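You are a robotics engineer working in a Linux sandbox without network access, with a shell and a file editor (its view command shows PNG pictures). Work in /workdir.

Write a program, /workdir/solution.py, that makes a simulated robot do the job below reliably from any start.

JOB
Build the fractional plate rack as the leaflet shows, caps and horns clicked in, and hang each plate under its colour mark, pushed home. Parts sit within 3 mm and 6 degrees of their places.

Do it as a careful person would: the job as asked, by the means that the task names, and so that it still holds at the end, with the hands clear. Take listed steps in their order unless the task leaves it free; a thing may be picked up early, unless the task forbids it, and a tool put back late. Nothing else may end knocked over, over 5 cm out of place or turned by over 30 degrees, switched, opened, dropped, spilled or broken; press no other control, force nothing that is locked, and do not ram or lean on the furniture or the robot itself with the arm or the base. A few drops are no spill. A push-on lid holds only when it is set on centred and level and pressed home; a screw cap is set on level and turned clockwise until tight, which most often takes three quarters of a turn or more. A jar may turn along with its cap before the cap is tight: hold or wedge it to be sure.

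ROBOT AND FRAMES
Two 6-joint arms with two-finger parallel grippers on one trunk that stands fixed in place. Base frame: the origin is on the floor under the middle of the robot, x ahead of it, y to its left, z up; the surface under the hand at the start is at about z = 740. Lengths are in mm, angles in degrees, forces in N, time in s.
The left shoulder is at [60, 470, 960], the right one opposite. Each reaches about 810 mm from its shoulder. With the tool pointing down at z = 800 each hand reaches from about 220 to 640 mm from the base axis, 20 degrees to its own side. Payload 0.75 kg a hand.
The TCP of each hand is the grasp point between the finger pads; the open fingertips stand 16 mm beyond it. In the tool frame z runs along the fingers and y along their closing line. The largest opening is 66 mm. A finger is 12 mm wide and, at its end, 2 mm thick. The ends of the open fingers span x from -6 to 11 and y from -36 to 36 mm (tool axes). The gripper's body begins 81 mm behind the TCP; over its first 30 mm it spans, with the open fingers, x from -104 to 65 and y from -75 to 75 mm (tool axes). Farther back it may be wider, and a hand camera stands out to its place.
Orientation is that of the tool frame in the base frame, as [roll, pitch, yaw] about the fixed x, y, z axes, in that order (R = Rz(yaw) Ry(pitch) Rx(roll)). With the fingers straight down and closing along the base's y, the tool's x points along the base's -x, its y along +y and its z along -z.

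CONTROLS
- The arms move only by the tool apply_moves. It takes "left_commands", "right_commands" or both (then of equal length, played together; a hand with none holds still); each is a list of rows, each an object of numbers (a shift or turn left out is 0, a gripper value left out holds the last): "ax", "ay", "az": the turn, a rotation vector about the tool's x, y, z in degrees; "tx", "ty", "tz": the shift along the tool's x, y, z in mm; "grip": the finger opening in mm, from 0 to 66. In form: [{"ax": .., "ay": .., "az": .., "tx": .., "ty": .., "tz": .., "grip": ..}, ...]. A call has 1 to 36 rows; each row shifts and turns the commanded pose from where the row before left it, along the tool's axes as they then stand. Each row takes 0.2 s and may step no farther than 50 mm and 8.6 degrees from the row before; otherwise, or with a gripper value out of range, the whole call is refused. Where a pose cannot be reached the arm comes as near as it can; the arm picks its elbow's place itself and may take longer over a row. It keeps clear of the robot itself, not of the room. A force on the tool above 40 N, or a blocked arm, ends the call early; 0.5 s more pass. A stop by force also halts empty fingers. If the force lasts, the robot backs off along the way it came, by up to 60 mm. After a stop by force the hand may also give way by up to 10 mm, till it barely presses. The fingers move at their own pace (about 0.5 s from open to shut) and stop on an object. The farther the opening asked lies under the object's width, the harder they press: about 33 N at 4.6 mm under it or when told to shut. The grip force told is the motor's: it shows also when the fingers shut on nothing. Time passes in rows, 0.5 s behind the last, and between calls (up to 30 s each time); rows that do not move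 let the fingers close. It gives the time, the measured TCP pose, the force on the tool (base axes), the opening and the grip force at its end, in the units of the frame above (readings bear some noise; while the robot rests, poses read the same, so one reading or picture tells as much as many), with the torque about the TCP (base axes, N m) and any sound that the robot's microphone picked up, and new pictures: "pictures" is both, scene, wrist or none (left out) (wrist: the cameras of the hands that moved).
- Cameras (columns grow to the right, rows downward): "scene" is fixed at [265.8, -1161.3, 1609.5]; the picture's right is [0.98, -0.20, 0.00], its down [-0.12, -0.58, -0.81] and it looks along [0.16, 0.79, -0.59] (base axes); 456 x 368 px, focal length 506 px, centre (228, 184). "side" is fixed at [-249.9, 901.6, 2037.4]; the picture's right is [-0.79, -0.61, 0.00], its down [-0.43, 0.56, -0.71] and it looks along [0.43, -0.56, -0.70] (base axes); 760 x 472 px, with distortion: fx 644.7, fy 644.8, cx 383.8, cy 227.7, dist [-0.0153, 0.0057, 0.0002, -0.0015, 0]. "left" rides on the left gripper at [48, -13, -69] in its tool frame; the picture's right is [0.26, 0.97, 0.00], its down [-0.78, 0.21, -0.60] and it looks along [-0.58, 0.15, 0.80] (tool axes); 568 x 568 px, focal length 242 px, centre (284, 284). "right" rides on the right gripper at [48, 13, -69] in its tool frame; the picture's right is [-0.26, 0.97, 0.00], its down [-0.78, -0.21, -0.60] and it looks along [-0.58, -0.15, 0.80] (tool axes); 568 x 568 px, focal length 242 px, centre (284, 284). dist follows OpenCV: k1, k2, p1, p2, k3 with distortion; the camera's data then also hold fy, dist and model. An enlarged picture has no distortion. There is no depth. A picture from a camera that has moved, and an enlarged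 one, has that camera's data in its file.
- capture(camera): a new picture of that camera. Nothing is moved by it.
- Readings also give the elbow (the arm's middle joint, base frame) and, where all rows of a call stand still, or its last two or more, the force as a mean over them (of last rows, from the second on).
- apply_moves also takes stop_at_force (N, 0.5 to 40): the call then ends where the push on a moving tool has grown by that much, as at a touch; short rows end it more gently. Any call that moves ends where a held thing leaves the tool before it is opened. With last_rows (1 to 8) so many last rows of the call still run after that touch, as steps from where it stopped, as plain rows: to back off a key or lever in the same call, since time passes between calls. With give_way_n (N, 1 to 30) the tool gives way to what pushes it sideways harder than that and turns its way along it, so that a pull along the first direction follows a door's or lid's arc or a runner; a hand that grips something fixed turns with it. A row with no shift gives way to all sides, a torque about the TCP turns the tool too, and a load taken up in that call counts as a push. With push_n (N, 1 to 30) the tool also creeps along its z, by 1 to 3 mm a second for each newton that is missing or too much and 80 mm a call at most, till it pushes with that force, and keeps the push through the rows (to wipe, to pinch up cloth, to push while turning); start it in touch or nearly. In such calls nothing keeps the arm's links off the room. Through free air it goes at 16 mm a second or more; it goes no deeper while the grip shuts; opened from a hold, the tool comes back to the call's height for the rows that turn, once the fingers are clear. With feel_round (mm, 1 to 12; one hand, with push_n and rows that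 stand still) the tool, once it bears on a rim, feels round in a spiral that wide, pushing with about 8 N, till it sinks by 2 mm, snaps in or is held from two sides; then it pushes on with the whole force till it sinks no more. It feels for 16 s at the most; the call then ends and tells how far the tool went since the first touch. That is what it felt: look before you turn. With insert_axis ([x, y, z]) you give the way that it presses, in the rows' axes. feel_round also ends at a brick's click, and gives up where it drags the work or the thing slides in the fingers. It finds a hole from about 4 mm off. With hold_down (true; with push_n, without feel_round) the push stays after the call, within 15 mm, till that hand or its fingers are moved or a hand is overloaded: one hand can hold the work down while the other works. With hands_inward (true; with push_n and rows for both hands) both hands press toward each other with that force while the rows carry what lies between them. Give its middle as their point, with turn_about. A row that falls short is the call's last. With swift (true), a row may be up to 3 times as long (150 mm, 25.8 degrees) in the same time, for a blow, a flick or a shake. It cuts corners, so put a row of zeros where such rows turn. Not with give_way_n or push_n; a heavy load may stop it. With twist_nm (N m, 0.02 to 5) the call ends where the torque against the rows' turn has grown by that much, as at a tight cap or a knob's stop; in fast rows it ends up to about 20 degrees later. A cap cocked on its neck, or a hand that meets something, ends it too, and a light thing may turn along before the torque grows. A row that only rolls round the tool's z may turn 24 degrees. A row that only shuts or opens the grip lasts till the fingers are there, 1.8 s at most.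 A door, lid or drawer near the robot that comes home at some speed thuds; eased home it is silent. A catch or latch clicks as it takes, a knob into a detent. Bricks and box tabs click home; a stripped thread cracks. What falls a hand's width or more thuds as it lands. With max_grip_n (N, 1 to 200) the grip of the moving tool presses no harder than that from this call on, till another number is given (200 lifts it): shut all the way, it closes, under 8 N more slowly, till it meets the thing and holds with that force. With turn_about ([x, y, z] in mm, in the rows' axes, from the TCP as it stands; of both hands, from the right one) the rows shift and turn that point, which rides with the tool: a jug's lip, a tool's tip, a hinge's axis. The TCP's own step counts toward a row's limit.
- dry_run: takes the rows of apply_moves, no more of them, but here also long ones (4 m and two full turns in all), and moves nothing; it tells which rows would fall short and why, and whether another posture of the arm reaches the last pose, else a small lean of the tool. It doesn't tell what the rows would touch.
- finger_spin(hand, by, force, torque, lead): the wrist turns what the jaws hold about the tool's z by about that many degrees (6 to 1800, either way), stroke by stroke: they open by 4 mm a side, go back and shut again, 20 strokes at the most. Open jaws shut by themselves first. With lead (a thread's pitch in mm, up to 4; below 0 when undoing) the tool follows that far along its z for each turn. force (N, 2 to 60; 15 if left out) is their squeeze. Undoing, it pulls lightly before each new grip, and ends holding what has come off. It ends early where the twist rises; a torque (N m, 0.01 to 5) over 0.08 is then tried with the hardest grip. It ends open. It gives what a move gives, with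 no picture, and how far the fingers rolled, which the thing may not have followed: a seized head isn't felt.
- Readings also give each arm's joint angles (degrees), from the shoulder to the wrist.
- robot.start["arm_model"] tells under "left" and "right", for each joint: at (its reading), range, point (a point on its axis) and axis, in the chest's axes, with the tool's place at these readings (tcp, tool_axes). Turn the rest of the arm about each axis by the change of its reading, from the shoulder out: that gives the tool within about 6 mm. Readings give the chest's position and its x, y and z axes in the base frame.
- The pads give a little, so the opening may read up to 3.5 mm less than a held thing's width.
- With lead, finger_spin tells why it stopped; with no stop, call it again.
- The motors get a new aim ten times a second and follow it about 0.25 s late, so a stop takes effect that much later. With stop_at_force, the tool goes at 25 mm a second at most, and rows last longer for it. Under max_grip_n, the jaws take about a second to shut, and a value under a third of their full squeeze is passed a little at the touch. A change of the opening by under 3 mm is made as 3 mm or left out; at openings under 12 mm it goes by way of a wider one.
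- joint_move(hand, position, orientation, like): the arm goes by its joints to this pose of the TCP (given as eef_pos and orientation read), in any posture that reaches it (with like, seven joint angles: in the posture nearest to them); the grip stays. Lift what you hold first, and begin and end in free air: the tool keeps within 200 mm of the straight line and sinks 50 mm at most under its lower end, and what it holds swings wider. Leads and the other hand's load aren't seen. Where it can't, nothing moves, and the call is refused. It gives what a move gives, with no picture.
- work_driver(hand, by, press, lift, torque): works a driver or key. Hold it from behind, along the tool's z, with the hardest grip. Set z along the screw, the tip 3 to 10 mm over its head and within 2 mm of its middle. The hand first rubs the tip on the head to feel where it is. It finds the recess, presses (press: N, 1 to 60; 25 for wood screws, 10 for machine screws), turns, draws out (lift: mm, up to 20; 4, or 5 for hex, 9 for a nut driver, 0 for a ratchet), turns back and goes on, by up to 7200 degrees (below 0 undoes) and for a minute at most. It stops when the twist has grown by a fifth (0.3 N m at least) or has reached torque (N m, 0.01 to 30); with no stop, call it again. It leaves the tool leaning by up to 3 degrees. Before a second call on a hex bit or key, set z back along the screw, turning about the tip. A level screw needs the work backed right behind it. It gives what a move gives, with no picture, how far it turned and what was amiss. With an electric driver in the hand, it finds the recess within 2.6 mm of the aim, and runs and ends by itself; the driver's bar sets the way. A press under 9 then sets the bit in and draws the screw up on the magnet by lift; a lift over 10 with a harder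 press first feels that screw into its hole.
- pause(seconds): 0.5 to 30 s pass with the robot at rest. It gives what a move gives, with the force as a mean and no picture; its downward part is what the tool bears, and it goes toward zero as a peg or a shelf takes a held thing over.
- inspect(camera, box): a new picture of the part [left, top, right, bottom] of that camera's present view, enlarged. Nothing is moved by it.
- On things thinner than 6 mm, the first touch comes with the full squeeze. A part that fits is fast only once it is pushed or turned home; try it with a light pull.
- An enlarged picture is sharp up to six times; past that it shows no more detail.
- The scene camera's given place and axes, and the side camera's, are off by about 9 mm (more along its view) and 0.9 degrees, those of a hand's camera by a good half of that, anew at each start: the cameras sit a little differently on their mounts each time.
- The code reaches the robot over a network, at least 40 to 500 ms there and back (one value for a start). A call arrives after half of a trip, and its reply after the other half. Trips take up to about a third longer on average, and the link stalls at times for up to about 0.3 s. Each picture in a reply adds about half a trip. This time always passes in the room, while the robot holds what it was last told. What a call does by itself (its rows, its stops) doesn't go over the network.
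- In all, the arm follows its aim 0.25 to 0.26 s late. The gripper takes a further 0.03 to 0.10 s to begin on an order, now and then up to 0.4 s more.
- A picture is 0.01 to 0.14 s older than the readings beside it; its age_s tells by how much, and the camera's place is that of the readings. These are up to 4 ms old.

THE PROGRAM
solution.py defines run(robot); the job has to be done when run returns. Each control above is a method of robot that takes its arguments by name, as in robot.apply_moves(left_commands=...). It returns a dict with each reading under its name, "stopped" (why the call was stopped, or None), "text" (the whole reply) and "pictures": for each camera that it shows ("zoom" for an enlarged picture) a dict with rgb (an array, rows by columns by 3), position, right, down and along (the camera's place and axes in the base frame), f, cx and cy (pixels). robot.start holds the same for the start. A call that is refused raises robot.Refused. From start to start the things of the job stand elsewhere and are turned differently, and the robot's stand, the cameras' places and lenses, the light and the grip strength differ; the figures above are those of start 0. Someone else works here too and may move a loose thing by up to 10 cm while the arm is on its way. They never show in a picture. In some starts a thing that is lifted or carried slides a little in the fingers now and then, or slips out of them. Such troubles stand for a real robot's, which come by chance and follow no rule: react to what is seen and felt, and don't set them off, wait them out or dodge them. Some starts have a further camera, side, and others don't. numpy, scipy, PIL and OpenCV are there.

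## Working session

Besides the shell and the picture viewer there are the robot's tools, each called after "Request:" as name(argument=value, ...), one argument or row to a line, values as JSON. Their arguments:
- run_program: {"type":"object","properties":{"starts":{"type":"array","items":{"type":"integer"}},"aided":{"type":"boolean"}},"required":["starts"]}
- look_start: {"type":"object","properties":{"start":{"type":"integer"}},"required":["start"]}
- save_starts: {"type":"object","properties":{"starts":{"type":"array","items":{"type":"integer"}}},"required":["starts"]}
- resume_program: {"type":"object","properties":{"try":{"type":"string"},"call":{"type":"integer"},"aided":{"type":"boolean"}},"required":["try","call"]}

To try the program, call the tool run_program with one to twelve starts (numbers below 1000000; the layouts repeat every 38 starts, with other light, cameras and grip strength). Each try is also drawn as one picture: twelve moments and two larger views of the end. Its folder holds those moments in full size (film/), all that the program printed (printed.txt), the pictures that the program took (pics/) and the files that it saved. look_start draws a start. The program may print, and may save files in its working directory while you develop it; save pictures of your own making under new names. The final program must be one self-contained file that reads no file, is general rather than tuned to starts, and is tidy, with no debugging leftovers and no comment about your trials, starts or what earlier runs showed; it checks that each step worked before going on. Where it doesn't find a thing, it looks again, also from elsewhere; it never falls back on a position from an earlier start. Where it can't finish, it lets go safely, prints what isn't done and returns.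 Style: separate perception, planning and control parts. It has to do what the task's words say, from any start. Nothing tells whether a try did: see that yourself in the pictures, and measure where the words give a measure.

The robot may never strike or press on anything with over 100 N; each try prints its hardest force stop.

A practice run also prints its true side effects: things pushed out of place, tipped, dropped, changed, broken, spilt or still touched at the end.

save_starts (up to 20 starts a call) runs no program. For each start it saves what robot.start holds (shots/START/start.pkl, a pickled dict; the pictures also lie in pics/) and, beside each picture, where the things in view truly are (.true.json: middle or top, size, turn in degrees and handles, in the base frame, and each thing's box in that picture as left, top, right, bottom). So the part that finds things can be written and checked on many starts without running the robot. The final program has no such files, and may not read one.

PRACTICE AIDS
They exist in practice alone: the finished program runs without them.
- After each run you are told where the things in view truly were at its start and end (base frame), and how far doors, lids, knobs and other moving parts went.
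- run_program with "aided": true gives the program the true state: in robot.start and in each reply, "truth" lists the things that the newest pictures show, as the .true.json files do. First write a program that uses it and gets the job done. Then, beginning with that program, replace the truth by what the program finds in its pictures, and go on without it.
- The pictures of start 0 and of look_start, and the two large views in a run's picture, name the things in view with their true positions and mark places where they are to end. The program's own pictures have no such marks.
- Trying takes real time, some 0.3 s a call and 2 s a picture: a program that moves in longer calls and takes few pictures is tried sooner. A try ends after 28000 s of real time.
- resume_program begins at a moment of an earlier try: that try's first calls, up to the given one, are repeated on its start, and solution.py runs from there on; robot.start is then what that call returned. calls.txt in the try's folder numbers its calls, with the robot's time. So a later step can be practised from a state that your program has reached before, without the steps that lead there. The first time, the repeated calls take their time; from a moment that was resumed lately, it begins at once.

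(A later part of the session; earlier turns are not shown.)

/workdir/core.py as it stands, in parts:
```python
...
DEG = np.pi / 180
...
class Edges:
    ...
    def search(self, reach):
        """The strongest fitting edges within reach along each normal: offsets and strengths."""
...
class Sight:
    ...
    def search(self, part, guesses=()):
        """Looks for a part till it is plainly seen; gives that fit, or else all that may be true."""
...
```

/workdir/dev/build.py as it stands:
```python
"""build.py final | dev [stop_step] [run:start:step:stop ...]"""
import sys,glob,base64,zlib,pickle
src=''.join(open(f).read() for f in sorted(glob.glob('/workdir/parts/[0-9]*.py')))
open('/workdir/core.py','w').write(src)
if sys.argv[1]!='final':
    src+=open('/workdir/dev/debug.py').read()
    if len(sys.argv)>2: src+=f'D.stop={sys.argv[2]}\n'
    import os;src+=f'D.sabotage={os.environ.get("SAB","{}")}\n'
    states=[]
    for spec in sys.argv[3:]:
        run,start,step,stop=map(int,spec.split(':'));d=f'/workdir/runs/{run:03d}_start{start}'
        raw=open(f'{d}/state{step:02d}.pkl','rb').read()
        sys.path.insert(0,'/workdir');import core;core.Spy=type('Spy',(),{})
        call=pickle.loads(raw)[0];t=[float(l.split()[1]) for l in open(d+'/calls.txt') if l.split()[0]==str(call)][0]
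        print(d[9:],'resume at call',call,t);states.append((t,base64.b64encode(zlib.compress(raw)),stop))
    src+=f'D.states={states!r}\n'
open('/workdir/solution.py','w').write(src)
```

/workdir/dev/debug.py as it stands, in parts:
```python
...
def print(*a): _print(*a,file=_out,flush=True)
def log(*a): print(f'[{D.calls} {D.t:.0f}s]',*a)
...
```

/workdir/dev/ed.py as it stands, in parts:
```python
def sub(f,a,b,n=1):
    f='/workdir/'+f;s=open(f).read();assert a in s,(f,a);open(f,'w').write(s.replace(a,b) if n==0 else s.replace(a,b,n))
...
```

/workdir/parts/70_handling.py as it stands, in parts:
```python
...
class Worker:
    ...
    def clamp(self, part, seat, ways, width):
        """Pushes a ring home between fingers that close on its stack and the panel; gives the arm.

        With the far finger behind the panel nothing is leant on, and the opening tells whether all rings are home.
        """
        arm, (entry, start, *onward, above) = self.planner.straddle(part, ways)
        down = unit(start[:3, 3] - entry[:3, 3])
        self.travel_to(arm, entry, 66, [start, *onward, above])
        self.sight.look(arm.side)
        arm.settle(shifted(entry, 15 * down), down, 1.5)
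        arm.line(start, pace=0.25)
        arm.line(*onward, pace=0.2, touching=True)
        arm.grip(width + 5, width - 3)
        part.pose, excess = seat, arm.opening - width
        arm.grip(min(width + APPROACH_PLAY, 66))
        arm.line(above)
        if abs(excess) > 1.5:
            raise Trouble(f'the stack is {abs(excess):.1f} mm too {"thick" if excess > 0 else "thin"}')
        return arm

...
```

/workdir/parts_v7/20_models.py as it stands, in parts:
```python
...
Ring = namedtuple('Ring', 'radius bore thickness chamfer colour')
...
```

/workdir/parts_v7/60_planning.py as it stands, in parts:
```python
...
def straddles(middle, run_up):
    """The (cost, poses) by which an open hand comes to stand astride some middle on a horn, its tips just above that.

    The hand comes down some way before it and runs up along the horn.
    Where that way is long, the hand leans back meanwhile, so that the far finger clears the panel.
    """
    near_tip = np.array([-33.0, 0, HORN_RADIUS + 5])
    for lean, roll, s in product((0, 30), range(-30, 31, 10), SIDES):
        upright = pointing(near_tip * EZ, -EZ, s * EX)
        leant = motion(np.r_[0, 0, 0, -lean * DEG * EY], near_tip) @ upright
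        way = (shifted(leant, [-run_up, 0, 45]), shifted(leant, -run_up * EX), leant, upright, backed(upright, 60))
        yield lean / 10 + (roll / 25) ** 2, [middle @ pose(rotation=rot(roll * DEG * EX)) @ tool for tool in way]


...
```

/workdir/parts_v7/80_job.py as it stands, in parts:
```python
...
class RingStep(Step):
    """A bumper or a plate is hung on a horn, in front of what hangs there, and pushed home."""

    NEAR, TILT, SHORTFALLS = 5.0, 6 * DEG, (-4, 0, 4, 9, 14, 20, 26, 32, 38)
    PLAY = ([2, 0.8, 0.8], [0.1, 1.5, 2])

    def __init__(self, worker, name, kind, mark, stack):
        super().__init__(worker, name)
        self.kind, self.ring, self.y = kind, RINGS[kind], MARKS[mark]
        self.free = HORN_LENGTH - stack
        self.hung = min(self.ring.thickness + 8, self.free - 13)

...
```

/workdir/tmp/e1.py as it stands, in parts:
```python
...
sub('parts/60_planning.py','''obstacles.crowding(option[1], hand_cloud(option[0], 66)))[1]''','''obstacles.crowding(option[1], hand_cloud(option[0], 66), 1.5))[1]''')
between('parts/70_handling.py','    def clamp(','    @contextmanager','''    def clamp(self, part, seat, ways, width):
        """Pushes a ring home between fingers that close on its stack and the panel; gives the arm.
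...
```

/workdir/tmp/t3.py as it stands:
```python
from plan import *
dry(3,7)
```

```bash
cd /workdir && awk '/=== STEP 7 /,/=== STEP 8 /' runs/058_start91/log.txt | grep -v " bear " | cut -c1-185 | tail -n 38
```

```text
[309 582s]   r move 3 err [-0.3 -1.2 -1.6 -0.   0.2  0.1] dq[-12   1  29  17  -6 -25] F[-6.5 -5.9  0.5] g65.9
[310 584s]    TEXT head pan, tilt: [-7.1, 53.1]
[310 584s]   r move 2 err [ 1.4 -0.9 -1.1 -0.  -0.3 -0.1] dq[ -9   1  19 -17 -38  -6] F[-4.6 -4.7  1.1] g65.9
[311 586s]    TEXT head pan, tilt: [-7.1, 53.1]
[311 586s]   r move 33 err [-1.6 -2.  -4.1 -0.6  0.5  0.1] dq[ -1  24  21 -13  29  -1] F[-11.  -11.4  -0.4] g65.9
[312 588s]    TEXT head pan, tilt: [-7.1, 53.1]
[312 588s]   r touch 14 err [-1.5 -1.6 -2.  -0.1  0.4  0.1] dq[ -8 -12  60  21  -5 -28] F[-13.1 -11.4  -0.2] g65.9
[313 594s]    TEXT head pan, tilt: [-7.1, 53.1]
[313 594s]   r grip (25.0, 17.0) -> 21.1 14.6N
[314 596s]    TEXT head pan, tilt: [-7.1, 53.1]
[314 596s]   r grip (38.0,) -> 38.1 0.0N
[315 598s]    TEXT head pan, tilt: [-7.1, 53.1]
[315 598s]   r move 59 err [-0.3 -1.7 -2.3 -0.2  0.3  0.1] dq[-15   7  28  15   9 -32] F[11.9 11.2 -2.1] g38.1
[316 600s]    TEXT head pan, tilt: [-7.1, 53.1]
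[316 600s]   l move 115 err [-0.1  0.7 -4.4  0.9  0.3  0.1] dq[  2  69 -54 -30  38  74] F[-2.9 11.9  1.8] g65.9
[318 600s]    guesses 77@-12.0,68 134@-14.3,68 134@-14.7,68 135@-15.2,68 74@-18.8,68 69@-19.6,68 -98@-33.8,68 -106@-38.2,68 -142@-49.1,67
[318 600s]    meas bumper q0.84/400 d[ 3.8 -0.1  0.6 -0.   4.5  2.5] sd[0.6 0.5 0.5] at [-15.2  -0.2  68. ] ax[1.0, 0.04, -0.08] err [-0.2 -0.2 -0. ] yaw -89.0 tilt 85 
[319 603s]    TEXT head pan, tilt: [-7.1, 53.1]
[319 603s]   r move 13 err [ 1.1  1.1  2.2  0.2 -0.3 -0.1] dq[  4   4 -45 -11   6  18] F[ 0.  -0.7  1.6] g65.9
[321 606s]    TEXT head pan, tilt: [-7.1, 53.1]
[321 606s]   r move 19 err [-0.8 -1.5 -2.5 -0.5  0.6 -0. ] dq[ -7  35 -29  -7  68  17] F[-7.8 -8.5  0. ] g65.9
[322 607s]    TEXT head pan, tilt: [-7.1, 53.1]
[322 607s]   r move 2 err [ 0.2 -1.2 -1.2 -0.1  0.  -0. ] dq[ -9  -7  35  -2 -20 -10] F[-8.3 -8.1  0.5] g65.9
[323 609s]    TEXT head pan, tilt: [-7.1, 53.1]
[323 609s]   r move 1 err [-0.6  0.  -1.4 -0.2  0.5 -0.3] dq[  1  31 -37   5  46  41] F[-12.3 -11.5  -0.9] g65.9
[324 611s]    TEXT head pan, tilt: [-7.1, 53.1]
[324 611s]   r move 30 err [-1.  -0.1 -1.6 -0.2  0.3 -0.1] dq[ 6 16 -5 -4 20 23] F[-12.9 -12.    0.1] g65.9
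[325 612s]    TEXT head pan, tilt: [-7.1, 53.1]
[325 612s]   r touch 3 err [ 0.2  0.7  0.4  0.  -0.1  0.1] dq[  6  11 -28  -8   9   3] F[-0.6 -0.7 -3.6] g65.9
[326 614s]    TEXT head pan, tilt: [-7.1, 53.1]
[326 614s]   r grip (25.0, 17.0) -> 20.5 10.0N
[327 616s]    TEXT head pan, tilt: [-7.1, 53.1]
[327 616s]   r grip (38.0,) -> 37.8 0.0N
[328 617s]    TEXT head pan, tilt: [-7.1, 53.1]
[328 617s]   r move 58 err [ 2.1 -0.4 -0.8  0.3 -0.6  0. ] dq[-12 -15  50  -5 -90 -38] F[13.  11.9 -1.2] g37.8
[330 617s]    guesses 114@-9.4,68 109@-10.5,68 121@-10.9,68 120@-11.4,68 26@-17.2,68 -68@-27.7,68 -112@-34.7,68 -120@-39.4,68 -147@-49.5,69
[330 617s]    meas bumper q0.82/376 d[ 3.1 -0.7  0.2  0.   0.1 -0. ] sd[0.6 0.5 0.5] at [-10.9  -0.7  67.6] ax[1.0, -0.0, -0.0] err [-0.9  0.3  0.6] yaw -90.0 tilt 91 
[330 617s] === STEP 8 the bumper under the white mark
```

```bash
cd /workdir && cat > tmp/s1.py <<'EOF'
import re,glob,sys,numpy as np
np.set_printoptions(precision=1,suppress=True,linewidth=200)
seat={6:-10,7:-10,8:-10,9:-16,10:-20,11:-24,12:-28,13:-17,14:-23,15:-29,16:-35,17:-19,18:-29}
E=[];S=[];M=[]
for f in sum((glob.glob(f'runs/{r}_start*/log.txt') for r in sys.argv[1:]),[]):
    L=[l for l in open(f) if ' bear ' not in l and 'TEXT' not in l];k=None
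    for i,l in enumerate(L):
        m=re.search(r'=== STEP (\d+)',l)
        if m:k=int(m[1])
        if re.search(r'grip \([0-9.]+, [0-9.]+\)',l):
            E.append([float(v) for v in re.search(r'err \[(.*?)\]',L[i-1])[1].split()][:3]);S.append([float(v) for v in re.search(r'err \[(.*?)\]',L[i-2])[1].split()][:3])
            for n in L[i:i+8]:
                if ' meas ' in n:
                    at=[float(v) for v in re.search(r'at \[(.*?)\]',n)[1].split()];ax=eval(re.search(r'ax(\[.*?\])',n)[1]);M.append([at[0]-seat[k],np.degrees(np.hypot(*ax[1:]))]);break
for n,A in (('start',S),('end',E),('meas',M)): print(n,len(A));print(np.percentile(A,[0,2,10,50,90,98,100],axis=0).T)
EOF
./py tmp/s1.py 057 058; grep -n "Ring(" parts/20_models.py; grep -n "thickness" parts/*.py | grep -v "^parts/20" | cut -c1-150
```

```text
start 161
[[-2.5 -1.7 -0.8  0.   0.8  1.4  2.1]
 [-2.7 -1.9 -1.3 -0.2  0.8  1.5  2.2]
 [-4.7 -3.3 -2.1 -0.6  0.5  1.4  2. ]]
end 161
[[-5.1 -3.9 -3.1 -1.4  0.   0.5  1.1]
 [-2.  -1.8 -1.1  0.2  1.7  2.5  3.1]
 [-3.2 -2.8 -2.  -1.2  0.   1.3  3. ]]
meas 161
[[-5.2 -2.  -1.6 -0.9  0.6  1.1  2. ]
 [ 0.   0.   0.   0.6  0.8  0.8  5.1]]
22:RINGS = {'bumper': Ring(35.0, 24.6, 8.0, 1.2, (45, 45, 50)), 'orange': Ring(44.0, 25.2, 4.0, 0.6, (190, 90, 35)),
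23:         'teal': Ring(48.0, 25.2, 6.0, 0.6, (52, 108, 104)), 'white': Ring(52.0, 25.2, 10.0, 0.6, (195, 195, 195))}
parts/35_sight.py:18:        return lying(RINGS[kind].thickness / 2, 90 * EY, 30)
parts/35_sight.py:31:        radius, bore, thickness = RINGS[kind][:3]
parts/35_sight.py:32:        return [(thickness / 2, bore, radius), (32, 0, radius), (55, 0, radius)]
parts/60_planning.py:74:def ring_grasps(radius, bore, thickness, *_):
parts/60_planning.py:80:        yield Grasp(tool, thickness, radius - deepest + 4, cost, cost)
parts/60_planning.py:82:        tip = [thickness / 2 - 1.2 - TIP_HALF * abs(np.sin(lean * DEG)), 0, (radius + bore) / 2]
parts/60_planning.py:83:        yield Grasp(pointing(tip, rot(np.array([0, skew, lean]) * DEG) @ EX, s * EZ), radius - bore, thickness + 6,
parts/80_job.py:333:        self.hung = min(self.ring.thickness + 8, self.free - 13)
parts/80_job.py:337:        return self.frame @ pose([PANEL_FACE - HORN_LENGTH + past - self.ring.thickness / 2, self.y,
parts/80_job.py:377:        width = HORN_LENGTH - self.free + self.ring.thickness - 2 * PANEL_FACE
parts/80_job.py:379:        near_tip = PANEL_FACE - HORN_LENGTH + self.past() - self.ring.thickness - 4.5
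parts/80_job.py:399:                                    RINGS['bumper'].thickness + k * RINGS[mark].thickness) for k in range(count)]
```

```bash
cd /workdir && ./py - <<'EOF'
from ed import *
sub('parts/20_models.py',"Ring(44.0, 25.2, 4.0,","Ring(44.0, 25.2, 3.9,")
sub('parts/20_models.py',"Ring(48.0, 25.2, 6.0,","Ring(48.0, 25.2, 6.1,")
sub('parts/20_models.py',"Ring(52.0, 25.2, 10.0,","Ring(52.0, 25.2, 9.8,")
sub('parts/70_handling.py','if abs(excess) > 1.5:','if not -2 < excess < 0.9:')
sub('parts/60_planning.py','HORN_RADIUS + 5])','HORN_RADIUS + 5.5])')
sub('parts/80_job.py','NEAR, TILT, SHORTFALLS = 5.0, 6 * DEG, (','NEAR, SHORTFALLS = 4.0, (')
EOF
awk '/=== STEP 4 /,/=== STEP 5 /' runs/058_start88/log.txt | grep -v " bear " | cut -c1-175 | sed -n '18,62p'
```

```text
[171 254s]   l move 32 err [ 0.5 -0.1 -0.4  0.1  0.1 -0.1] dq[  5  16 -26  21  26 -19] F[-5.7  6.1 -0.1] g65.8
[172 256s]   l grip (0,) -> 46.4 32.6N
[173 257s]   r grip (55.4,) -> 54.8 0.1N
[174 259s]   r move 72 err [ 0.5  0.3  0.4  0.3  0.1 -0.3] dq[  3   5   8  58   4 -24] F[ 5.9  5.6 -4.7] g54.8
[174 259s]  carry 1.2 left w47.4 q[-64  43  97  84  52  56] z[ 0.9  0.1 -0.5]
[175 263s]   r move 379 err [-3.  -0.5 -0.7  0.9 -0.  -0. ] dq[-74 -67  64 103 -15 -84] F[7.2 2.  2.9] g54.8
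[176 269s]   l move 191 err [ 0.8  1.1 -2.5  0.5  0.1  0.3] dq[ 11  43 -29 -27  18  37] F[ 0.7 -1.2  2.1] g46.4
[177 273s]   r move 444 err [-0.3 -1.4 -5.7 -1.  -0.1 -0.1] dq[  18   39   18 -128   14   92] F[-4.9 -6.8 -0.3] g65.8
[179 273s]    meas horn q0.83/320 d[ 0.1 -0.  -0.2  0.1  0.4  0.1] sd[0.6 0.3 0.6] at [-59.  111.8  65.5] ax[1.0, 0.0, -0.01]  
[180 274s]   l move 12 err [ 1.2  0.4 -0.9 -0.1  0.4  0.1] dq[ 24   3 -18 -38 -36  34] F[-2.8  6.9  3.5] g46.4
[181 276s]   l move 2 err [ 0.5  0.5  1.   0.1 -0.1  0. ] dq[ 5 -8  3  7 14  8] F[-3.8  8.   3.1] g46.4
[182 277s]   l move 1 err [-0.1 -0.5  0.9 -0.  -0.1 -0. ] dq[-6 -6 -4  2 11  3] F[-4.3  7.4  3.5] g46.4
[182 277s]  touch plan right [  2.7  77.  115.4] [ 0.2  0.7 -0.7] [-0.7 -0.4 -0.6] q [ 42  50  59  42  39 -28]
[183 282s]   r move 181 err [ 0.2 -2.1 -8.7 -0.7  0.4 -0. ] dq[-12  61  18 -18   0  -4] F[-11.4  -8.9   1. ] g0.0
[185 284s]   r move 6 err [ 1.   0.4  0.4 -0.1 -0.1  0.2] dq[ -5  27 -64 -29  43   6] F[2.6 1.1 3.4] g0.0
[186 286s]   r touch 13 err [ 1.3  1.7  3.5  0.4  0.  -0.1] dq[ -2  14 -79  -4  35  42] F[ 0.  -0.1  5.3] g0.0
[187 287s]   r push 18 moved [ 0.6  0.  -0.5 -0.   0.2 -0.2] F[-7.  -5.7 21.8] g0.0
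[188 288s]   l touch 7 err [-8.2  0.7 -1.4  0.1  0.2  0.7] dq[ -97  -10   46 -123   94  -35] F[-18.   16.4   9.7] g46.4
[189 290s]   l move 9 err [-0.2  1.  -2.2 -0.1  0.1 -0.1] dq[  9  10  31  33 -31 -49] F[-4.   6.3  1.6] g46.4
[190 291s]   l move 3 err [-1.1 -0.7  0.3 -0.1 -0.1  0.2] dq[-21   5 -11 -16  29 -16] F[-4.1  6.6  2.2] g46.4
[191 293s]   l touch 8 err [-9.9 -1.  -0.9  0.   0.3  0.4] dq[-119  -25   57 -122   74  -30] F[-17.8  16.1   8.8] g46.4
[192 295s]   l move 7 err [ 0.2  0.5  0.5 -0.2 -0.1  0. ] dq[  5 -12  17  17  -5 -33] F[-3.8  6.8  3.5] g46.4
[193 296s]   l touch 8 err [-8.4 -0.   0.6 -0.  -0.   0.5] dq[-106  -33   64  -86   97  -55] F[-18.4  17.   11.7] g46.4
[194 298s]   l move 7 err [ 1.  -0.6 -0.7  0.3 -0.1 -0. ] dq[  6  29 -37  -3  11  40] F[-3.8  7.2  2.9] g46.4
[195 300s]   l touch 4 err [-10.3  -0.7  -2.9   0.3   0.4   0.1] dq[-122   -2   66  -98   71  -32] F[-15.4  13.1   5. ] g46.4
[196 302s]   l move 6 err [ 0.6  0.7  0.  -0.2  0.1  0.3] dq[ 11  -5   0 -16  -5 -14] F[-3.5  7.4  3.1] g46.4
[197 303s]   l touch 6 err [-10.5  -5.   -1.6   0.1   0.5  -0.8] dq[-131  -18   47  -67    2    2] F[-11.7   9.5   4.9] g46.4
[198 304s]   r push 0 moved [ 0.5  0.6  0.5  0.2  0.1 -0.2] F[ 3.7  4.  -0.1] g0.0
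[199 305s]   r move 25 err [ 0.4 -0.2 -3.  -0.1  0.2 -0.2] dq[ -1  28  -3  -7 -13  20] F[ 1.2  0.2 -6. ] g0.0
[200 307s]   l move 18 err [-1.3  0.8 -2.6  0.3  0.3  0.1] dq[ -8  21   4 -33  -2  15] F[ 4.5 -7.2 -7.5] g46.4
the horn under the orange mark: the horn has caught on its way in
[202 307s]  rack q0.71 sure 2.3 d[ 0.   0.5  0.   0.   0.  -0.1] at [0. 0. 0.] [0. 0. 0.] 
[202 307s]  carry 1.2 left w47.4 q[-64  43  98  85  52  55] z[ 0.9  0.1 -0.5]
[203 311s]   r move 541 err [-1.7  2.2 -0.9  0.6 -0.3  0. ] dq[ 10 -50  59  56 -44   3] F[6.2 1.  2.1] g0.0
[204 312s]   l move 6 err [-0.2 -0.3  0.   0.3 -0.3 -0.1] dq[-12  20 -12  19  38   4] F[ 3.6 -8.6 -7.7] g46.4
[205 316s]   r move 440 err [ 1.3 -2.1 -5.2 -1.   0.1 -0.2] dq[  -6   46   -5 -107   42   76] F[-5.8 -6.3 -0.4] g66.1
[207 316s]    meas horn q0.83/316 d[-0.1  0.1 -0.8  0.2  2.2  0.9] sd[0.6 0.3 0.6] at [-60.1 111.   68.2] ax[1.0, 0.02, -0.03]  
[208 318s]   l move 13 err [-0.   1.1  0.6  0.2  0.1 -0. ] dq[  6 -21  22  -9  -6  27] F[-1.5  1.2  1. ] g46.4
[209 320s]   l move 2 err [ 0.9 -0.7  0.5 -0.3 -0.   0.1] dq[  8   1 -19   0  -9 -11] F[-4.1  7.4  3.5] g46.4
[209 320s]  touch plan right [  2.7  77.  115.4] [ 0.2  0.7 -0.7] [-0.7 -0.4 -0.6] q [ 42  50  59  43  39 -28]
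[210 325s]   r move 179 err [ 1.  -2.1 -6.2 -0.9  0.7 -0.4] dq[ -10   62  -47 -110   55  131] F[-11.1  -9.2   1.7] g0.0
[212 326s]   r move 10 err [ 1.5  0.2 -1.3 -0.2  0.1  0.2] dq[-11  54 -89 -33  59  24] F[1.3 1.8 2.7] g0.0
[213 328s]   r touch 11 err [ 1.2  1.4  3.3  0.2 -0.3 -0.1] dq[  7  -4 -45 -32  -5  41] F[-0.1 -0.2  5.2] g0.0
[214 329s]   r push 18 moved [ 0.9  0.  -0.5  0.3 -0.1 -0.3] F[ 4.5  4.6 22. ] g0.0
[215 330s]   l move 2 err [ 0.2  0.1  0.4 -0.1  0.1  0.1] dq[  5  -9  -4 -20  -7   9] F[-3.4  6.7  2.8] g46.4
```

```bash
cd /workdir && SAB="dict(bumper=1,white=.5,teal=.25,orange=.25,horn=.3,cap=.3)" ./py dev/build.py dev 19 && ./py tmp/t3.py | tail -1 | cut -c1-120
```

```text
  3 6 bumper 0.3 r w8 117,25,51,60z0.0,0.3,-0.9 60,26,53,-57z0.0,0.5,-0.9 CLAMP l 65,-17,64,57z0.0,-0.3,-0.9 64,-18,60,5
```

Request:
run_program(
  starts=[113,108,92,84],
  aided=true,
)

```text
start 113: the program ran to its end; ended at 1509 s after 1267 calls; force stops 0; side effects: none; picture: runs/059_start113/film.png
truly, at the start (base frame, mm): plywood back panel middle [558.0, -116.0, 790.0], turned -89.0 degrees; rubber bumper middle [415.0, -512.0, 779.0], turned -90.0 degrees; orange eighth-kilo plate middle [415.0, 143.0, 788.0], turned -90.0 degrees; orange eighth-kilo plate middle [487.0, 143.0, 788.0], turned -90.0 degrees; orange eighth-kilo plate middle [451.0, 263.0, 788.0], turned -90.0 degrees; orange eighth-kilo plate middle [523.0, 263.0, 788.0], turned -90.0 degrees; rubber bumper middle [451.0, -512.0, 779.0], turned -90.0 degrees; teal quarter-kilo plate middle [451.0, 142.0, 792.0], turned -90.0 degrees; teal quarter-kilo plate middle [559.0, 142.0, 792.0], turned -90.0 degrees; teal quarter-kilo plate middle [415.0, 262.0, 792.0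], turned -90.0 degrees; teal quarter-kilo plate middle [559.0, 262.0, 792.0], turned -90.0 degrees; rubber bumper middle [487.0, -511.0, 779.0], turned -90.0 degrees; white half-kilo plate middle [523.0, 142.0, 796.0], turned -90.0 degrees; white half-kilo plate middle [487.0, 262.0, 796.0], turned -90.0 degrees; channel cap middle [344.0, -74.0, 747.0], turned -129.0 degrees; channel cap middle [382.0, -363.0, 747.0], turned -127.0 degrees
truly, at the end (base frame, mm): plywood back panel middle [490.0, -121.0, 802.0], turned -90.0 degrees; rubber bumper middle [419.0, -256.0, 787.0], turned -92.0 degrees; orange eighth-kilo plate middle [415.0, 143.0, 788.0], turned -90.0 degrees; orange eighth-kilo plate middle [487.0, 143.0, 788.0], turned -90.0 degrees; orange eighth-kilo plate middle [451.0, 263.0, 788.0], turned -90.0 degrees; orange eighth-kilo plate middle [523.0, 263.0, 788.0], turned -90.0 degrees; rubber bumper middle [480.0, -121.0, 807.0], turned 91.0 degrees; teal quarter-kilo plate middle [451.0, 142.0, 792.0], turned -90.0 degrees; teal quarter-kilo plate middle [559.0, 142.0, 792.0], turned -90.0 degrees; teal quarter-kilo plate middle [415.0, 262.0, 792.0], turned -90.0 degrees; teal quarter-kilo plate middle [559.0, 262.0, 792.0], turned -90.0 degrees; rubber bumper middle [480.0, -9.0, 807.0], turned -90.0 degrees; white half-kilo plate middle [523.0, 142.0, 796.0], turned -90.0 degrees; white half-kilo plate middle [487.0, 262.0, 796.0], turned -90.0 degrees; channel cap middle [490.0, 47.0, 850.0], turned -90.0 degrees; channel cap middle [490.0, -287.0, 850.0], turned -90.0 degrees

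start 108: the program ran to its end; ended at 1359 s after 855 calls; force stops 0; side effects: none; picture: runs/059_start108/film.png
truly, at the start (base frame, mm): plywood back panel middle [552.0, -65.0, 790.0], turned -89.0 degrees; rubber bumper middle [415.0, -462.0, 779.0], turned -90.0 degrees; orange eighth-kilo plate middle [415.0, 193.0, 788.0], turned -90.0 degrees; orange eighth-kilo plate middle [487.0, 193.0, 788.0], turned -90.0 degrees; orange eighth-kilo plate middle [451.0, 313.0, 788.0], turned -90.0 degrees; orange eighth-kilo plate middle [523.0, 313.0, 788.0], turned -90.0 degrees; rubber bumper middle [451.0, -462.0, 779.0], turned -90.0 degrees; teal quarter-kilo plate middle [451.0, 192.0, 792.0], turned -90.0 degrees; teal quarter-kilo plate middle [559.0, 192.0, 792.0], turned -90.0 degrees; teal quarter-kilo plate middle [415.0, 312.0, 792.0], turned -90.0 degrees; teal quarter-kilo plate middle [559.0, 312.0, 792.0], turned -90.0 degrees; rubber bumper middle [487.0, -462.0, 779.0], turned -90.0 degrees; white half-kilo plate middle [523.0, 192.0, 796.0], turned -90.0 degrees; white half-kilo plate middle [487.0, 312.0, 796.0], turned -90.0 degrees; channel cap middle [673.0, -439.0, 747.0], turned 28.0 degrees; channel cap middle [363.0, -127.0, 747.0], turned 162.0 degrees
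truly, at the end (base frame, mm): plywood back panel middle [490.0, -70.0, 802.0], turned -90.0 degrees; rubber bumper middle [480.0, 42.0, 807.0], turned 91.0 degrees; orange eighth-kilo plate middle [474.0, 42.0, 806.0], turned -93.0 degrees; orange eighth-kilo plate middle [470.0, 42.0, 806.0], turned -90.0 degrees; orange eighth-kilo plate middle [466.0, 42.0, 806.0], turned -90.0 degrees; orange eighth-kilo plate middle [462.0, 42.0, 806.0], turned -90.0 degrees; rubber bumper middle [480.0, -70.0, 807.0], turned 90.0 degrees; teal quarter-kilo plate middle [473.0, -70.0, 806.0], turned -90.0 degrees; teal quarter-kilo plate middle [461.0, -70.0, 806.0], turned -90.0 degrees; teal quarter-kilo plate middle [467.0, -70.0, 806.0], turned -90.0 degrees; teal quarter-kilo plate middle [454.0, -70.0, 806.0], turned 90.0 degrees; rubber bumper middle [480.0, -182.0, 807.0], turned 91.0 degrees; white half-kilo plate middle [471.0, -182.0, 806.0], turned 65.0 degrees; white half-kilo plate middle [461.0, -182.0, 806.0], turned 65.0 degrees; channel cap middle [490.0, -237.0, 850.0], turned 90.0 degrees; channel cap middle [490.0, 97.0, 850.0], turned 91.0 degrees

start 92: the program ran to its end; ended at 1412 s after 876 calls; force stops 0; side effects: none; picture: runs/059_start92/film.png
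truly, at the start (base frame, mm): plywood back panel middle [595.0, -120.0, 796.0], turned -90.0 degrees; rubber bumper middle [415.0, -512.0, 779.0], turned -90.0 degrees; orange eighth-kilo plate middle [415.0, 143.0, 788.0], turned -90.0 degrees; orange eighth-kilo plate middle [487.0, 143.0, 788.0], turned -90.0 degrees; orange eighth-kilo plate middle [451.0, 263.0, 788.0], turned -90.0 degrees; orange eighth-kilo plate middle [523.0, 263.0, 788.0], turned -90.0 degrees; rubber bumper middle [451.0, -512.0, 779.0], turned -90.0 degrees; teal quarter-kilo plate middle [451.0, 142.0, 792.0], turned -90.0 degrees; teal quarter-kilo plate middle [559.0, 142.0, 792.0], turned -90.0 degrees; teal quarter-kilo plate middle [415.0, 262.0, 792.0], turned -90.0 degrees; teal quarter-kilo plate middle [559.0, 262.0, 792.0], turned -90.0 degrees; rubber bumper middle [487.0, -511.0, 779.0], turned -90.0 degrees; white half-kilo plate middle [523.0, 142.0, 796.0], turned -90.0 degrees; white half-kilo plate middle [487.0, 262.0, 796.0], turned -90.0 degrees; channel cap middle [352.0, 1.0, 747.0], turned 97.0 degrees; rack horn middle [581.0, -361.0, 767.0], turned -90.0 degrees
truly, at the end (base frame, mm): plywood back panel middle [490.0, -120.0, 802.0], turned -90.0 degrees; rubber bumper middle [480.0, -232.0, 807.0], turned -90.0 degrees; orange eighth-kilo plate middle [474.0, -8.0, 806.0], turned -90.0 degrees; orange eighth-kilo plate middle [462.0, -8.0, 806.0], turned -90.0 degrees; orange eighth-kilo plate middle [470.0, -8.0, 806.0], turned -90.0 degrees; orange eighth-kilo plate middle [466.0, -8.0, 806.0], turned -90.0 degrees; rubber bumper middle [480.0, -8.0, 807.0], turned 91.0 degrees; teal quarter-kilo plate middle [473.0, -120.0, 806.0], turned -91.0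 degrees; teal quarter-kilo plate middle [461.0, -120.0, 806.0], turned -90.0 degrees; teal quarter-kilo plate middle [467.0, -120.0, 806.0], turned -91.0 degrees; teal quarter-kilo plate middle [454.0, -120.0, 806.0], turned -91.0 degrees; rubber bumper middle [480.0, -121.0, 807.0], turned -91.0 degrees; white half-kilo plate middle [461.0, -232.0, 806.0], turned -90.0 degrees; white half-kilo plate middle [471.0, -232.0, 806.0], turned -87.0 degrees; channel cap middle [490.0, 47.0, 850.0], turned 90.0 degrees; channel cap middle [490.0, -287.0, 850.0], turned 90.0 degrees

start 84: the program ran to its end; ended at 1331 s after 847 calls; force stops 0; side effects: none; picture: runs/059_start84/film.png
truly, at the start (base frame, mm): plywood back panel middle [595.0, -20.0, 796.0], turned -90.0 degrees; rubber bumper middle [415.0, -412.0, 779.0], turned -90.0 degrees; orange eighth-kilo plate middle [415.0, 243.0, 788.0], turned -90.0 degrees; orange eighth-kilo plate middle [487.0, 243.0, 788.0], turned -90.0 degrees; orange eighth-kilo plate middle [451.0, 363.0, 788.0], turned -90.0 degrees; orange eighth-kilo plate middle [523.0, 363.0, 788.0], turned -90.0 degrees; rubber bumper middle [451.0, -412.0, 779.0], turned -90.0 degrees; teal quarter-kilo plate middle [451.0, 242.0, 792.0], turned -90.0 degrees; teal quarter-kilo plate middle [559.0, 242.0, 792.0], turned -90.0 degrees; teal quarter-kilo plate middle [415.0, 362.0, 792.0], turned -90.0 degrees; teal quarter-kilo plate middle [559.0, 362.0, 792.0], turned -90.0 degrees; rubber bumper middle [487.0, -411.0, 779.0], turned -90.0 degrees; white half-kilo plate middle [523.0, 242.0, 796.0], turned -90.0 degrees; white half-kilo plate middle [487.0, 362.0, 796.0], turned -90.0 degrees; channel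 cap middle [695.0, -432.0, 747.0], turned -135.0 degrees; channel cap middle [224.0, -320.0, 747.0], turned -142.0 degrees
truly, at the end (base frame, mm): plywood back panel middle [490.0, -19.0, 802.0], turned -90.0 degrees; rubber bumper middle [480.0, 93.0, 807.0], turned 91.0 degrees; orange eighth-kilo plate middle [474.0, 93.0, 806.0], turned -90.0 degrees; orange eighth-kilo plate middle [470.0, 93.0, 806.0], turned -90.0 degrees; orange eighth-kilo plate middle [466.0, 93.0, 806.0], turned -90.0 degrees; orange eighth-kilo plate middle [462.0, 93.0, 806.0], turned -90.0 degrees; rubber bumper middle [480.0, -19.0, 807.0], turned 91.0 degrees; teal quarter-kilo plate middle [473.0, -19.0, 806.0], turned -89.0 degrees; teal quarter-kilo plate middle [467.0, -19.0, 806.0], turned -90.0 degrees; teal quarter-kilo plate middle [455.0, -19.0, 806.0], turned 90.0 degrees; teal quarter-kilo plate middle [461.0, -19.0, 806.0], turned -90.0 degrees; rubber bumper middle [480.0, -131.0, 807.0], turned 90.0 degrees; white half-kilo plate middle [471.0, -131.0, 806.0], turned -90.0 degrees; white half-kilo plate middle [462.0, -131.0, 806.0], turned -92.0 degrees; channel cap middle [490.0, -186.0, 850.0], turned -90.0 degrees; channel cap middle [490.0, 148.0, 850.0], turned 89.0 degrees
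```

```bash
cd /workdir; dev/sm 59 113 90 700 | tail -4; echo; for s in 108 92 84; do grep -hE "DROP|^(the |orange|teal|white|Stop|Not|The)" runs/059_start$s/log.txt | sed -E 's/ after.*//; s/\[[0-9]+ [0-9]+s\] ### //' | grep -v "has slipped" | tr '\n' ';'; echo; done
```

```text
DROP horn after 47;!the horn slip;200 s[(0.93,221,[70,-321,26])];200 gr3.3w47.4;229 gr0.2w8.0;236 
DROP bumper after 67;!the bumper slip;256 s[(0.64,244,[-74,-390,42])];274 s[];292 s[];310 s[];328 s[];328 gr0.2w8.0;!the fingers did not close on the bumper;354 s[(0.6,203,[-72,-391,39])];372 s[];390 s[];408 s[];426 s[(0.51,431,[-78,-366,33])];426 gr0.4w8.0;460 gr0.3w8.0;466 
DROP bumper after 67;!the bumper slip;486 s[(0.67,225,[-40,-394,40])];504 s[];522 s[];540 s[];558 s[];558 gr0.3w8.0;!the fingers did not close on the bumper;578 s[(0.82,554,[-38,-291,35])];578 gr0.2w8.0;611 gr0.5w8.0;!the bumper is no longer where it was;632 s[];650 s[(0.61,277,[-79,-367,36]),(0.55,458,[-37,-372,26])];668 s[(0.51,233,[-77,-368,35]),(0.51,499,[-40,-372,31])];686 s[];704 s[(0.55,226,[-77,-365,31]),(0.5,429,[-77,-365,31])];704 gr0.6w8.0;!the bumper is no longer where it was;725 s[];743 s[(0.53,252,[-38,-372,27]),(0.52,463,[-38,-368,27])];761 s[(0.55,228,[-37,-374,26]),(0.51,467,[-40,-374,31])];779 s[];797 s[];797 gr0.6w8.0;!the bumper is no longer where it was;818 s[];836 s[(0.


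DROP horn;DROP bumper;DROP bumper;DROP bumper;DROP orange;DROP teal;DROP white;DROP white;The rack is built and every plate hangs in its place.;
DROP cap;DROP horn;DROP bumper;DROP bumper;DROP bumper;DROP white;DROP white;The rack is built and every plate hangs in its place.;
DROP horn;DROP horn;DROP bumper;DROP bumper;DROP bumper;DROP teal;DROP white;The rack is built and every plate hangs in its place.;
```

```bash
cd /workdir && awk '/=== STEP 8 /,0' runs/059_start113/log.txt | grep -vE " bear | move |TEXT" | cut -c1-200 | head -n 50
```

```text
[611 775s] === STEP 8 the bumper under the white mark
[611 775s]  grasp bumper 0.5 right w8.0 q[-37  33 120  62  66  -7] z[ 0.3  0.8 -0.6] q[ 32  27  92   1  61 -58] z[ 0.  0. -1.]
[613 783s]    meas bumper q0.32/120 d[ 0.9  1.  -0.   0.   2.5 -0.7] sd[0.7 1.4 1. ] at [ -76.9 -364.5   32.5] ax[-0.9, 0.01, -0.43] err [  -5.9 -228.5  -14.5] yaw -92.0 tilt 90 BAD
the bumper under the white mark: the bumper is no longer where it was
[616 784s]  rack q0.71 sure 5.6 d[-0.9  0.1  0.   0.   0.   0.3] at [-1.8 -0.5  0. ] [0.  0.  0.3] 
[616 784s] search for bumper [([-71, -136, 47], -92.0, 90), ([-10, -1, 67], 91.0, 91), ([-10, 111, 67], -90.0, 91)]
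[618 784s]    meas bumper q0.37/190 d[ 2.4 -3.8 -2.1  0.2  3.7 -0.4] sd[1.4 1.6 2.7] at [ -75.4 -369.3   30.4] ax[-0.91, 0.01, -0.41] err [  -4.4 -233.3  -16.6] yaw -92.0 tilt 90 BAD
[624 784s]    meas bumper q0.04/497 d[ 6.3  7.5 -0.3  0.1 -0.1  0. ] sd[1.  1.9 0.9] at [-184.5 -516.7    3.7] ax[0.0, 0.0, -1.0] err [-113.5 -380.7  -43.3] yaw -92.0 tilt 90 BAD
[624 784s]    meas bumper q0.12/147 d[27.5 -9.9 22.8 -2.   1.3  4. ] sd[2.5 5.8 4. ] at [-163.3 -534.2   77.8] ax[-0.75, 0.44, -0.5] err [ -92.3 -398.2   30.8] yaw -92.0 tilt 90 BAD
[626 784s]    meas bumper q0.03/397 d[ 5.1  0.2  0.1 -0.  -0.   0. ] sd[0.9 2.5 0.9] at [-317.4 -335.8    4.1] ax[0.0, -0.0, -1.0] err [-246.4 -199.8  -42.9] yaw -92.0 tilt 90 BAD
[626 784s]    meas bumper q0.26/464 d[ 11.4  12.9  20.3   9.9 -17.6 -28.7] sd[0.7 2.9 1.9] at [-311.1 -323.1   75.3] ax[0.94, 0.0, 0.33] err [-240.1 -187.1   28.3] yaw -92.0 tilt 90 BAD
[628 784s]    meas bumper q0.16/443 d[-8.   7.8 -0.2  0.   0.3 -0.1] sd[0.8 1.7 0.9] at [  17.  -612.7    3.8] ax[-0.01, 0.0, -1.0] err [  88.  -476.7  -43.2] yaw -92.0 tilt 90 BAD
[628 784s]    meas bumper q0.27/347 d[ 3.2 -8.2  0.7  0.7 13.   6.8] sd[1.2 3.7 2.3] at [  28.2 -628.8    4.7] ax[-0.0, 0.46, -0.89] err [  99.2 -492.8  -42.3] yaw -92.0 tilt 90 BAD
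[630 784s]    meas bumper q0.06/436 d[ 5.4  5.   0.  -0.1  0.   0. ] sd[0.9 1.8 1. ] at [-317.2 -379.     4. ] ax[-0.0, -0.0, -1.0] err [-246.2 -243.   -43. ] yaw -92.0 tilt 90 BAD
[630 784s]    meas bumper q0.18/481 d[ 7.4 -1.3 -2.   0.  17.4  0.2] sd[0.6 2.8 1.8] at [-315.2 -385.3   30. ] ax[0.95, 0.0, -0.3] err [-244.2 -249.3  -17. ] yaw -92.0 tilt 90 BAD
[632 784s]    meas bumper q0.00/296 d[ 7.4 -6.5  0.1 -0.  -0.   0. ] sd[1.6 3.2 1. ] at [-314.8 -182.6    4.1] ax[0.0, -0.0, -1.0] err [-243.8  -46.6  -42.9] yaw -92.0 tilt 90 BAD
[632 784s]    meas bumper q0.40/191 d[ 25.9   7.6   1.   10.  -17.4 -28.5] sd[3.1 9.3 8.6] at [-296.3 -168.5   33. ] ax[0.94, 0.0, 0.33] err [-225.3  -32.5  -14. ] yaw -92.0 tilt 90 BAD
[632 784s] search bumper []
[634 807s] search for bumper [([-71, -136, 47], -92.0, 90), ([-10, -1, 67], 91.0, 91), ([-10, 111, 67], -90.0, 91)]
[636 807s]    meas bumper q0.61/277 d[-0.9 -1.1  3.5  0.2  3.5 -0.3] sd[1.3 1.8 2.5] at [ -78.7 -366.6   36. ] ax[-0.91, 0.01, -0.41] err [  -7.7 -230.6  -11. ] yaw -92.0 tilt 90 
[642 807s]    meas bumper q0.20/374 d[ 7.  -6.3  0.2  0.1 -0.4 -0.1] sd[0.8 1.1 0.9] at [ -39.5 -370.8    4.2] ax[0.01, 0.0, -1.0] err [  31.5 -234.8  -42.8] yaw -92.0 tilt 90 BAD
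[642 807s]    meas bumper q0.55/458 d[  9.3  -7.5  -5.7   0.  -30.6   0.2] sd[1.4 2.1 2.2] at [ -37.3 -371.9   26.3] ax[0.86, 0.0, 0.51] err [  33.7 -235.9  -20.7] yaw -92.0 tilt 90 
[644 807s]    meas bumper q0.18/508 d[10.3 10.8 -0.1  0.6  0.   0.1] sd[0.9 1.6 0.9] at [  -4.7 -609.7    3.9] ax[-0.0, 0.01, -1.0] err [  66.3 -473.7  -43.1] yaw -92.0 tilt 90 BAD
[644 807s]    meas bumper q0.35/437 d[-12.8  -9.8   2.    0.2  -0.3  -7. ] sd[3.  7.2 5.1] at [ -27.8 -630.3    6. ] ax[0.92, 0.39, 0.01] err [  43.2 -494.3  -41. ] yaw -92.0 tilt 90 BAD
[646 807s]    meas bumper q0.02/652 d[ 4.  -2.   0.1 -0.   0.  -0. ] sd[0.7 1.4 0.9] at [-317.8  109.9    4.1] ax[-0.0, -0.0, -1.0] err [-307.8   -1.1  -62.9] yaw -90.0 tilt 91 BAD
[646 807s]    meas bumper q0.18/629 d[  6.6   0.8 -25.8  -9.1 -16.7 -29.6] sd[0.6 2.1 1.8] at [-315.2  112.8   29.2] ax[0.96, 0.0, -0.29] err [-305.2    1.8  -37.8] yaw -90.0 tilt 91 BAD
[648 807s]    meas bumper q0.26/171 d[-8.9  2.3 -0.2 -0.   0.2  0.2] sd[0.8 1.1 0.9] at [ -23.5 -394.2    3.8] ax[-0.0, -0.0, -1.0] err [  47.5 -258.2  -43.2] yaw -92.0 tilt 90 BAD
[648 807s]    meas bumper q0.47/195 d[ -9.3  -2.8  -6.    0.2 -25.1   1.8] sd[2.5 4.6 4.1] at [ -23.9 -399.3   -2. ] ax[-0.91, -0.03, -0.42] err [  47.1 -263.3  -49. ] yaw -92.0 tilt 90 BAD
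[650 807s]    meas bumper q0.03/571 d[ 4.1  2.6  0.  -0.   0.  -0. ] sd[0.8 1.5 0.9] at [-317.8   66.6    4. ] ax[-0.0, -0.0, -1.0] err [-307.8  -44.4  -63. ] yaw -90.0 tilt 91 BAD
[650 807s]    meas bumper q0.39/332 d[ 22.4 -21.5   9.3 -10.1 -17.5  29. ] sd[0.9 2.3 2.8] at [-299.5   42.5   41.3] ax[-0.94, -0.0, -0.33] err [-228.5  178.5   -5.7] yaw -92.0 tilt 90 BAD
[650 807s] search bumper [(0.61, 277, [-79, -367, 36]), (0.55, 458, [-37, -372, 26])]
[652 828s] search for bumper [([-71, -136, 47], -92.0, 90), ([-10, -1, 67], 91.0, 91), ([-10, 111, 67], -90.0, 91)]
[654 828s]    meas bumper q0.51/233 d[ 0.4 -2.3  2.1  0.1  2.1 -0.2] sd[1.6 1.5 3. ] at [ -77.3 -367.8   34.6] ax[-0.9, 0.0, -0.43] err [  -6.3 -231.8  -12.4] yaw -92.0 tilt 90 
[660 828s]    meas bumper q0.17/531 d[ 3.9  9.6 -0.2  0.2 -0.2  0. ] sd[0.7 1.2 0.8] at [  25.  -611.     3.8] ax[0.0, 0.0, -1.0] err [  96.  -475.   -43.2] yaw -92.0 tilt 90 BAD
[660 828s]    meas bumper q0.28/514 d[-22.9   5.6   3.2   0.   -1.4   0.6] sd[0.7 1.4 1.6] at [  -1.9 -614.9    7.2] ax[1.0, 0.01, 0.02] err [  69.1 -478.9  -39.8] yaw -92.0 tilt 90 BAD
[662 828s]    meas bumper q0.23/306 d[ -6.1 -14.7   0.2   0.2   0.   -0.1] sd[0.8 0.8 0.8] at [ -52.7 -383.1    4.2] ax[-0.0, 0.0, -1.0] err [  18.3 -247.1  -42.8] yaw -92.0 tilt 90 BAD
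[662 828s]    meas bumper q0.51/499 d[  6.6  -3.2  -1.3   0.1 -30.7   0. ] sd[1.3 1.4 1.9] at [ -40.  -371.6   30.7] ax[-0.86, 0.0, -0.51] err [  31.  -235.6  -16.3] yaw -92.0 tilt 90 
[664 828s]    meas bumper q0.02/551 d[ 5.1  2.3  0.1 -0.   0.  -0. ] sd[0.8 2.  0.9] at [-317.4 -341.7    4.1] ax[-0.0, -0.0, -1.0] err [-246.4 -205.7  -42.9] yaw -92.0 tilt 90 BAD
[664 828s]    meas bumper q0.15/503 d[ 10.5  -0.1 -14.9  -0.1 -12.8  -0.1] sd[0.6 2.6 1.9] at [-312.  -344.1   40.1] ax[0.96, -0.0, -0.3] err [-241.  -208.1   -6.9] yaw -92.0 tilt 90 BAD
[666 828s]    meas bumper q0.08/303 d[12.8 -0.5  0.   0.  -0.   0. ] sd[0.7 1.2 0.9] at [-20.7 307.1   4. ] ax[0.0, 0.0, -1.0] err [-10.7 196.1 -63. ] yaw -90.0 tilt 91 BAD
[666 828s]    meas bumper q0.43/490 d[ -6.1  -0.1  -5.7   0.1 -29.6   0.2] sd[0.8 1.3 1.8] at [-39.5 307.4  49.3] ax[1.0, 0.0, -0.01] err [-29.5 196.4 -17.7] yaw -90.0 tilt 91 BAD
[668 828s]    meas bumper q0.02/533 d[ 4.5  0.5  0.  -0.   0.  -0. ] sd[1.  1.8 1. ] at [-317.6  -39.6    4. ] ax[-0.0, -0.0, -1.0] err [-246.6   96.4  -43. ] yaw -92.0 tilt 90 BAD
[668 828s]    meas bumper q0.15/537 d[ 10.1  -4.4 -14.8  -9.1 -16.9 -29.8] sd[0.6 2.1 1.9] at [-312.   -44.4   40.2] ax[0.96, -0.0, -0.29] err [-241.    91.6   -6.8] yaw -92.0 tilt 90 BAD
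[668 828s] search bumper [(0.51, 233, [-77, -368, 35]), (0.51, 499, [-40, -372, 31])]
[670 850s] search for bumper [([-71, -136, 47], -92.0, 90), ([-10, -1, 67], 91.0, 91), ([-10, 111, 67], -90.0, 91)]
[672 850s]    meas bumper q0.20/275 d[ 2.8 -3.3  1.3 -0.5  3.1  1. ] sd[0.8 1.3 2. ] at [ -75.  -368.9   33.8] ax[-0.91, -0.02, -0.42] err [  -4.  -232.9  -13.2] yaw -92.0 tilt 90 BAD
[678 850s]    meas bumper q0.19/372 d[ 13.4 -16.6   0.2   0.1   0.1   0.1] sd[0.7 0.9 0.8] at [ -33.2 -381.1    4.2] ax[-0.0, 0.0, -1.0] err [  37.8 -245.1  -42.8] yaw -92.0 tilt 90 BAD
[678 850s]    meas bumper q0.33/527 d[ 6.2  1.5  0.  -0.2 28.1 -0. ] sd[0.7 1.3 1.5] at [ -40.4 -362.9   32. ] ax[-0.85, -0.0, -0.53] err [  30.6 -226.9  -15. ] yaw -92.0 tilt 90 BAD
[680 850s]    meas bumper q0.05/523 d[ 4.7 12.2  0.   0.1 -0.2  0. ] sd[1.4 1.6 1. ] at [ 205.8 -608.7    4. ] ax[0.0, 0.0, -1.0] err [ 276.8 -472.7  -43. ] yaw -92.0 tilt 90 BAD
[680 850s]    meas bumper q0.33/446 d[ -7.6  25.4 -16.9  15.2  11.2   9.8] sd[3.2 5.  4. ] at [ 193.5 -595.4  -12.9] ax[-0.0, 0.67, -0.74] err [ 264.5 -459.4  -59.9] yaw -92.0 tilt 90 BAD
```

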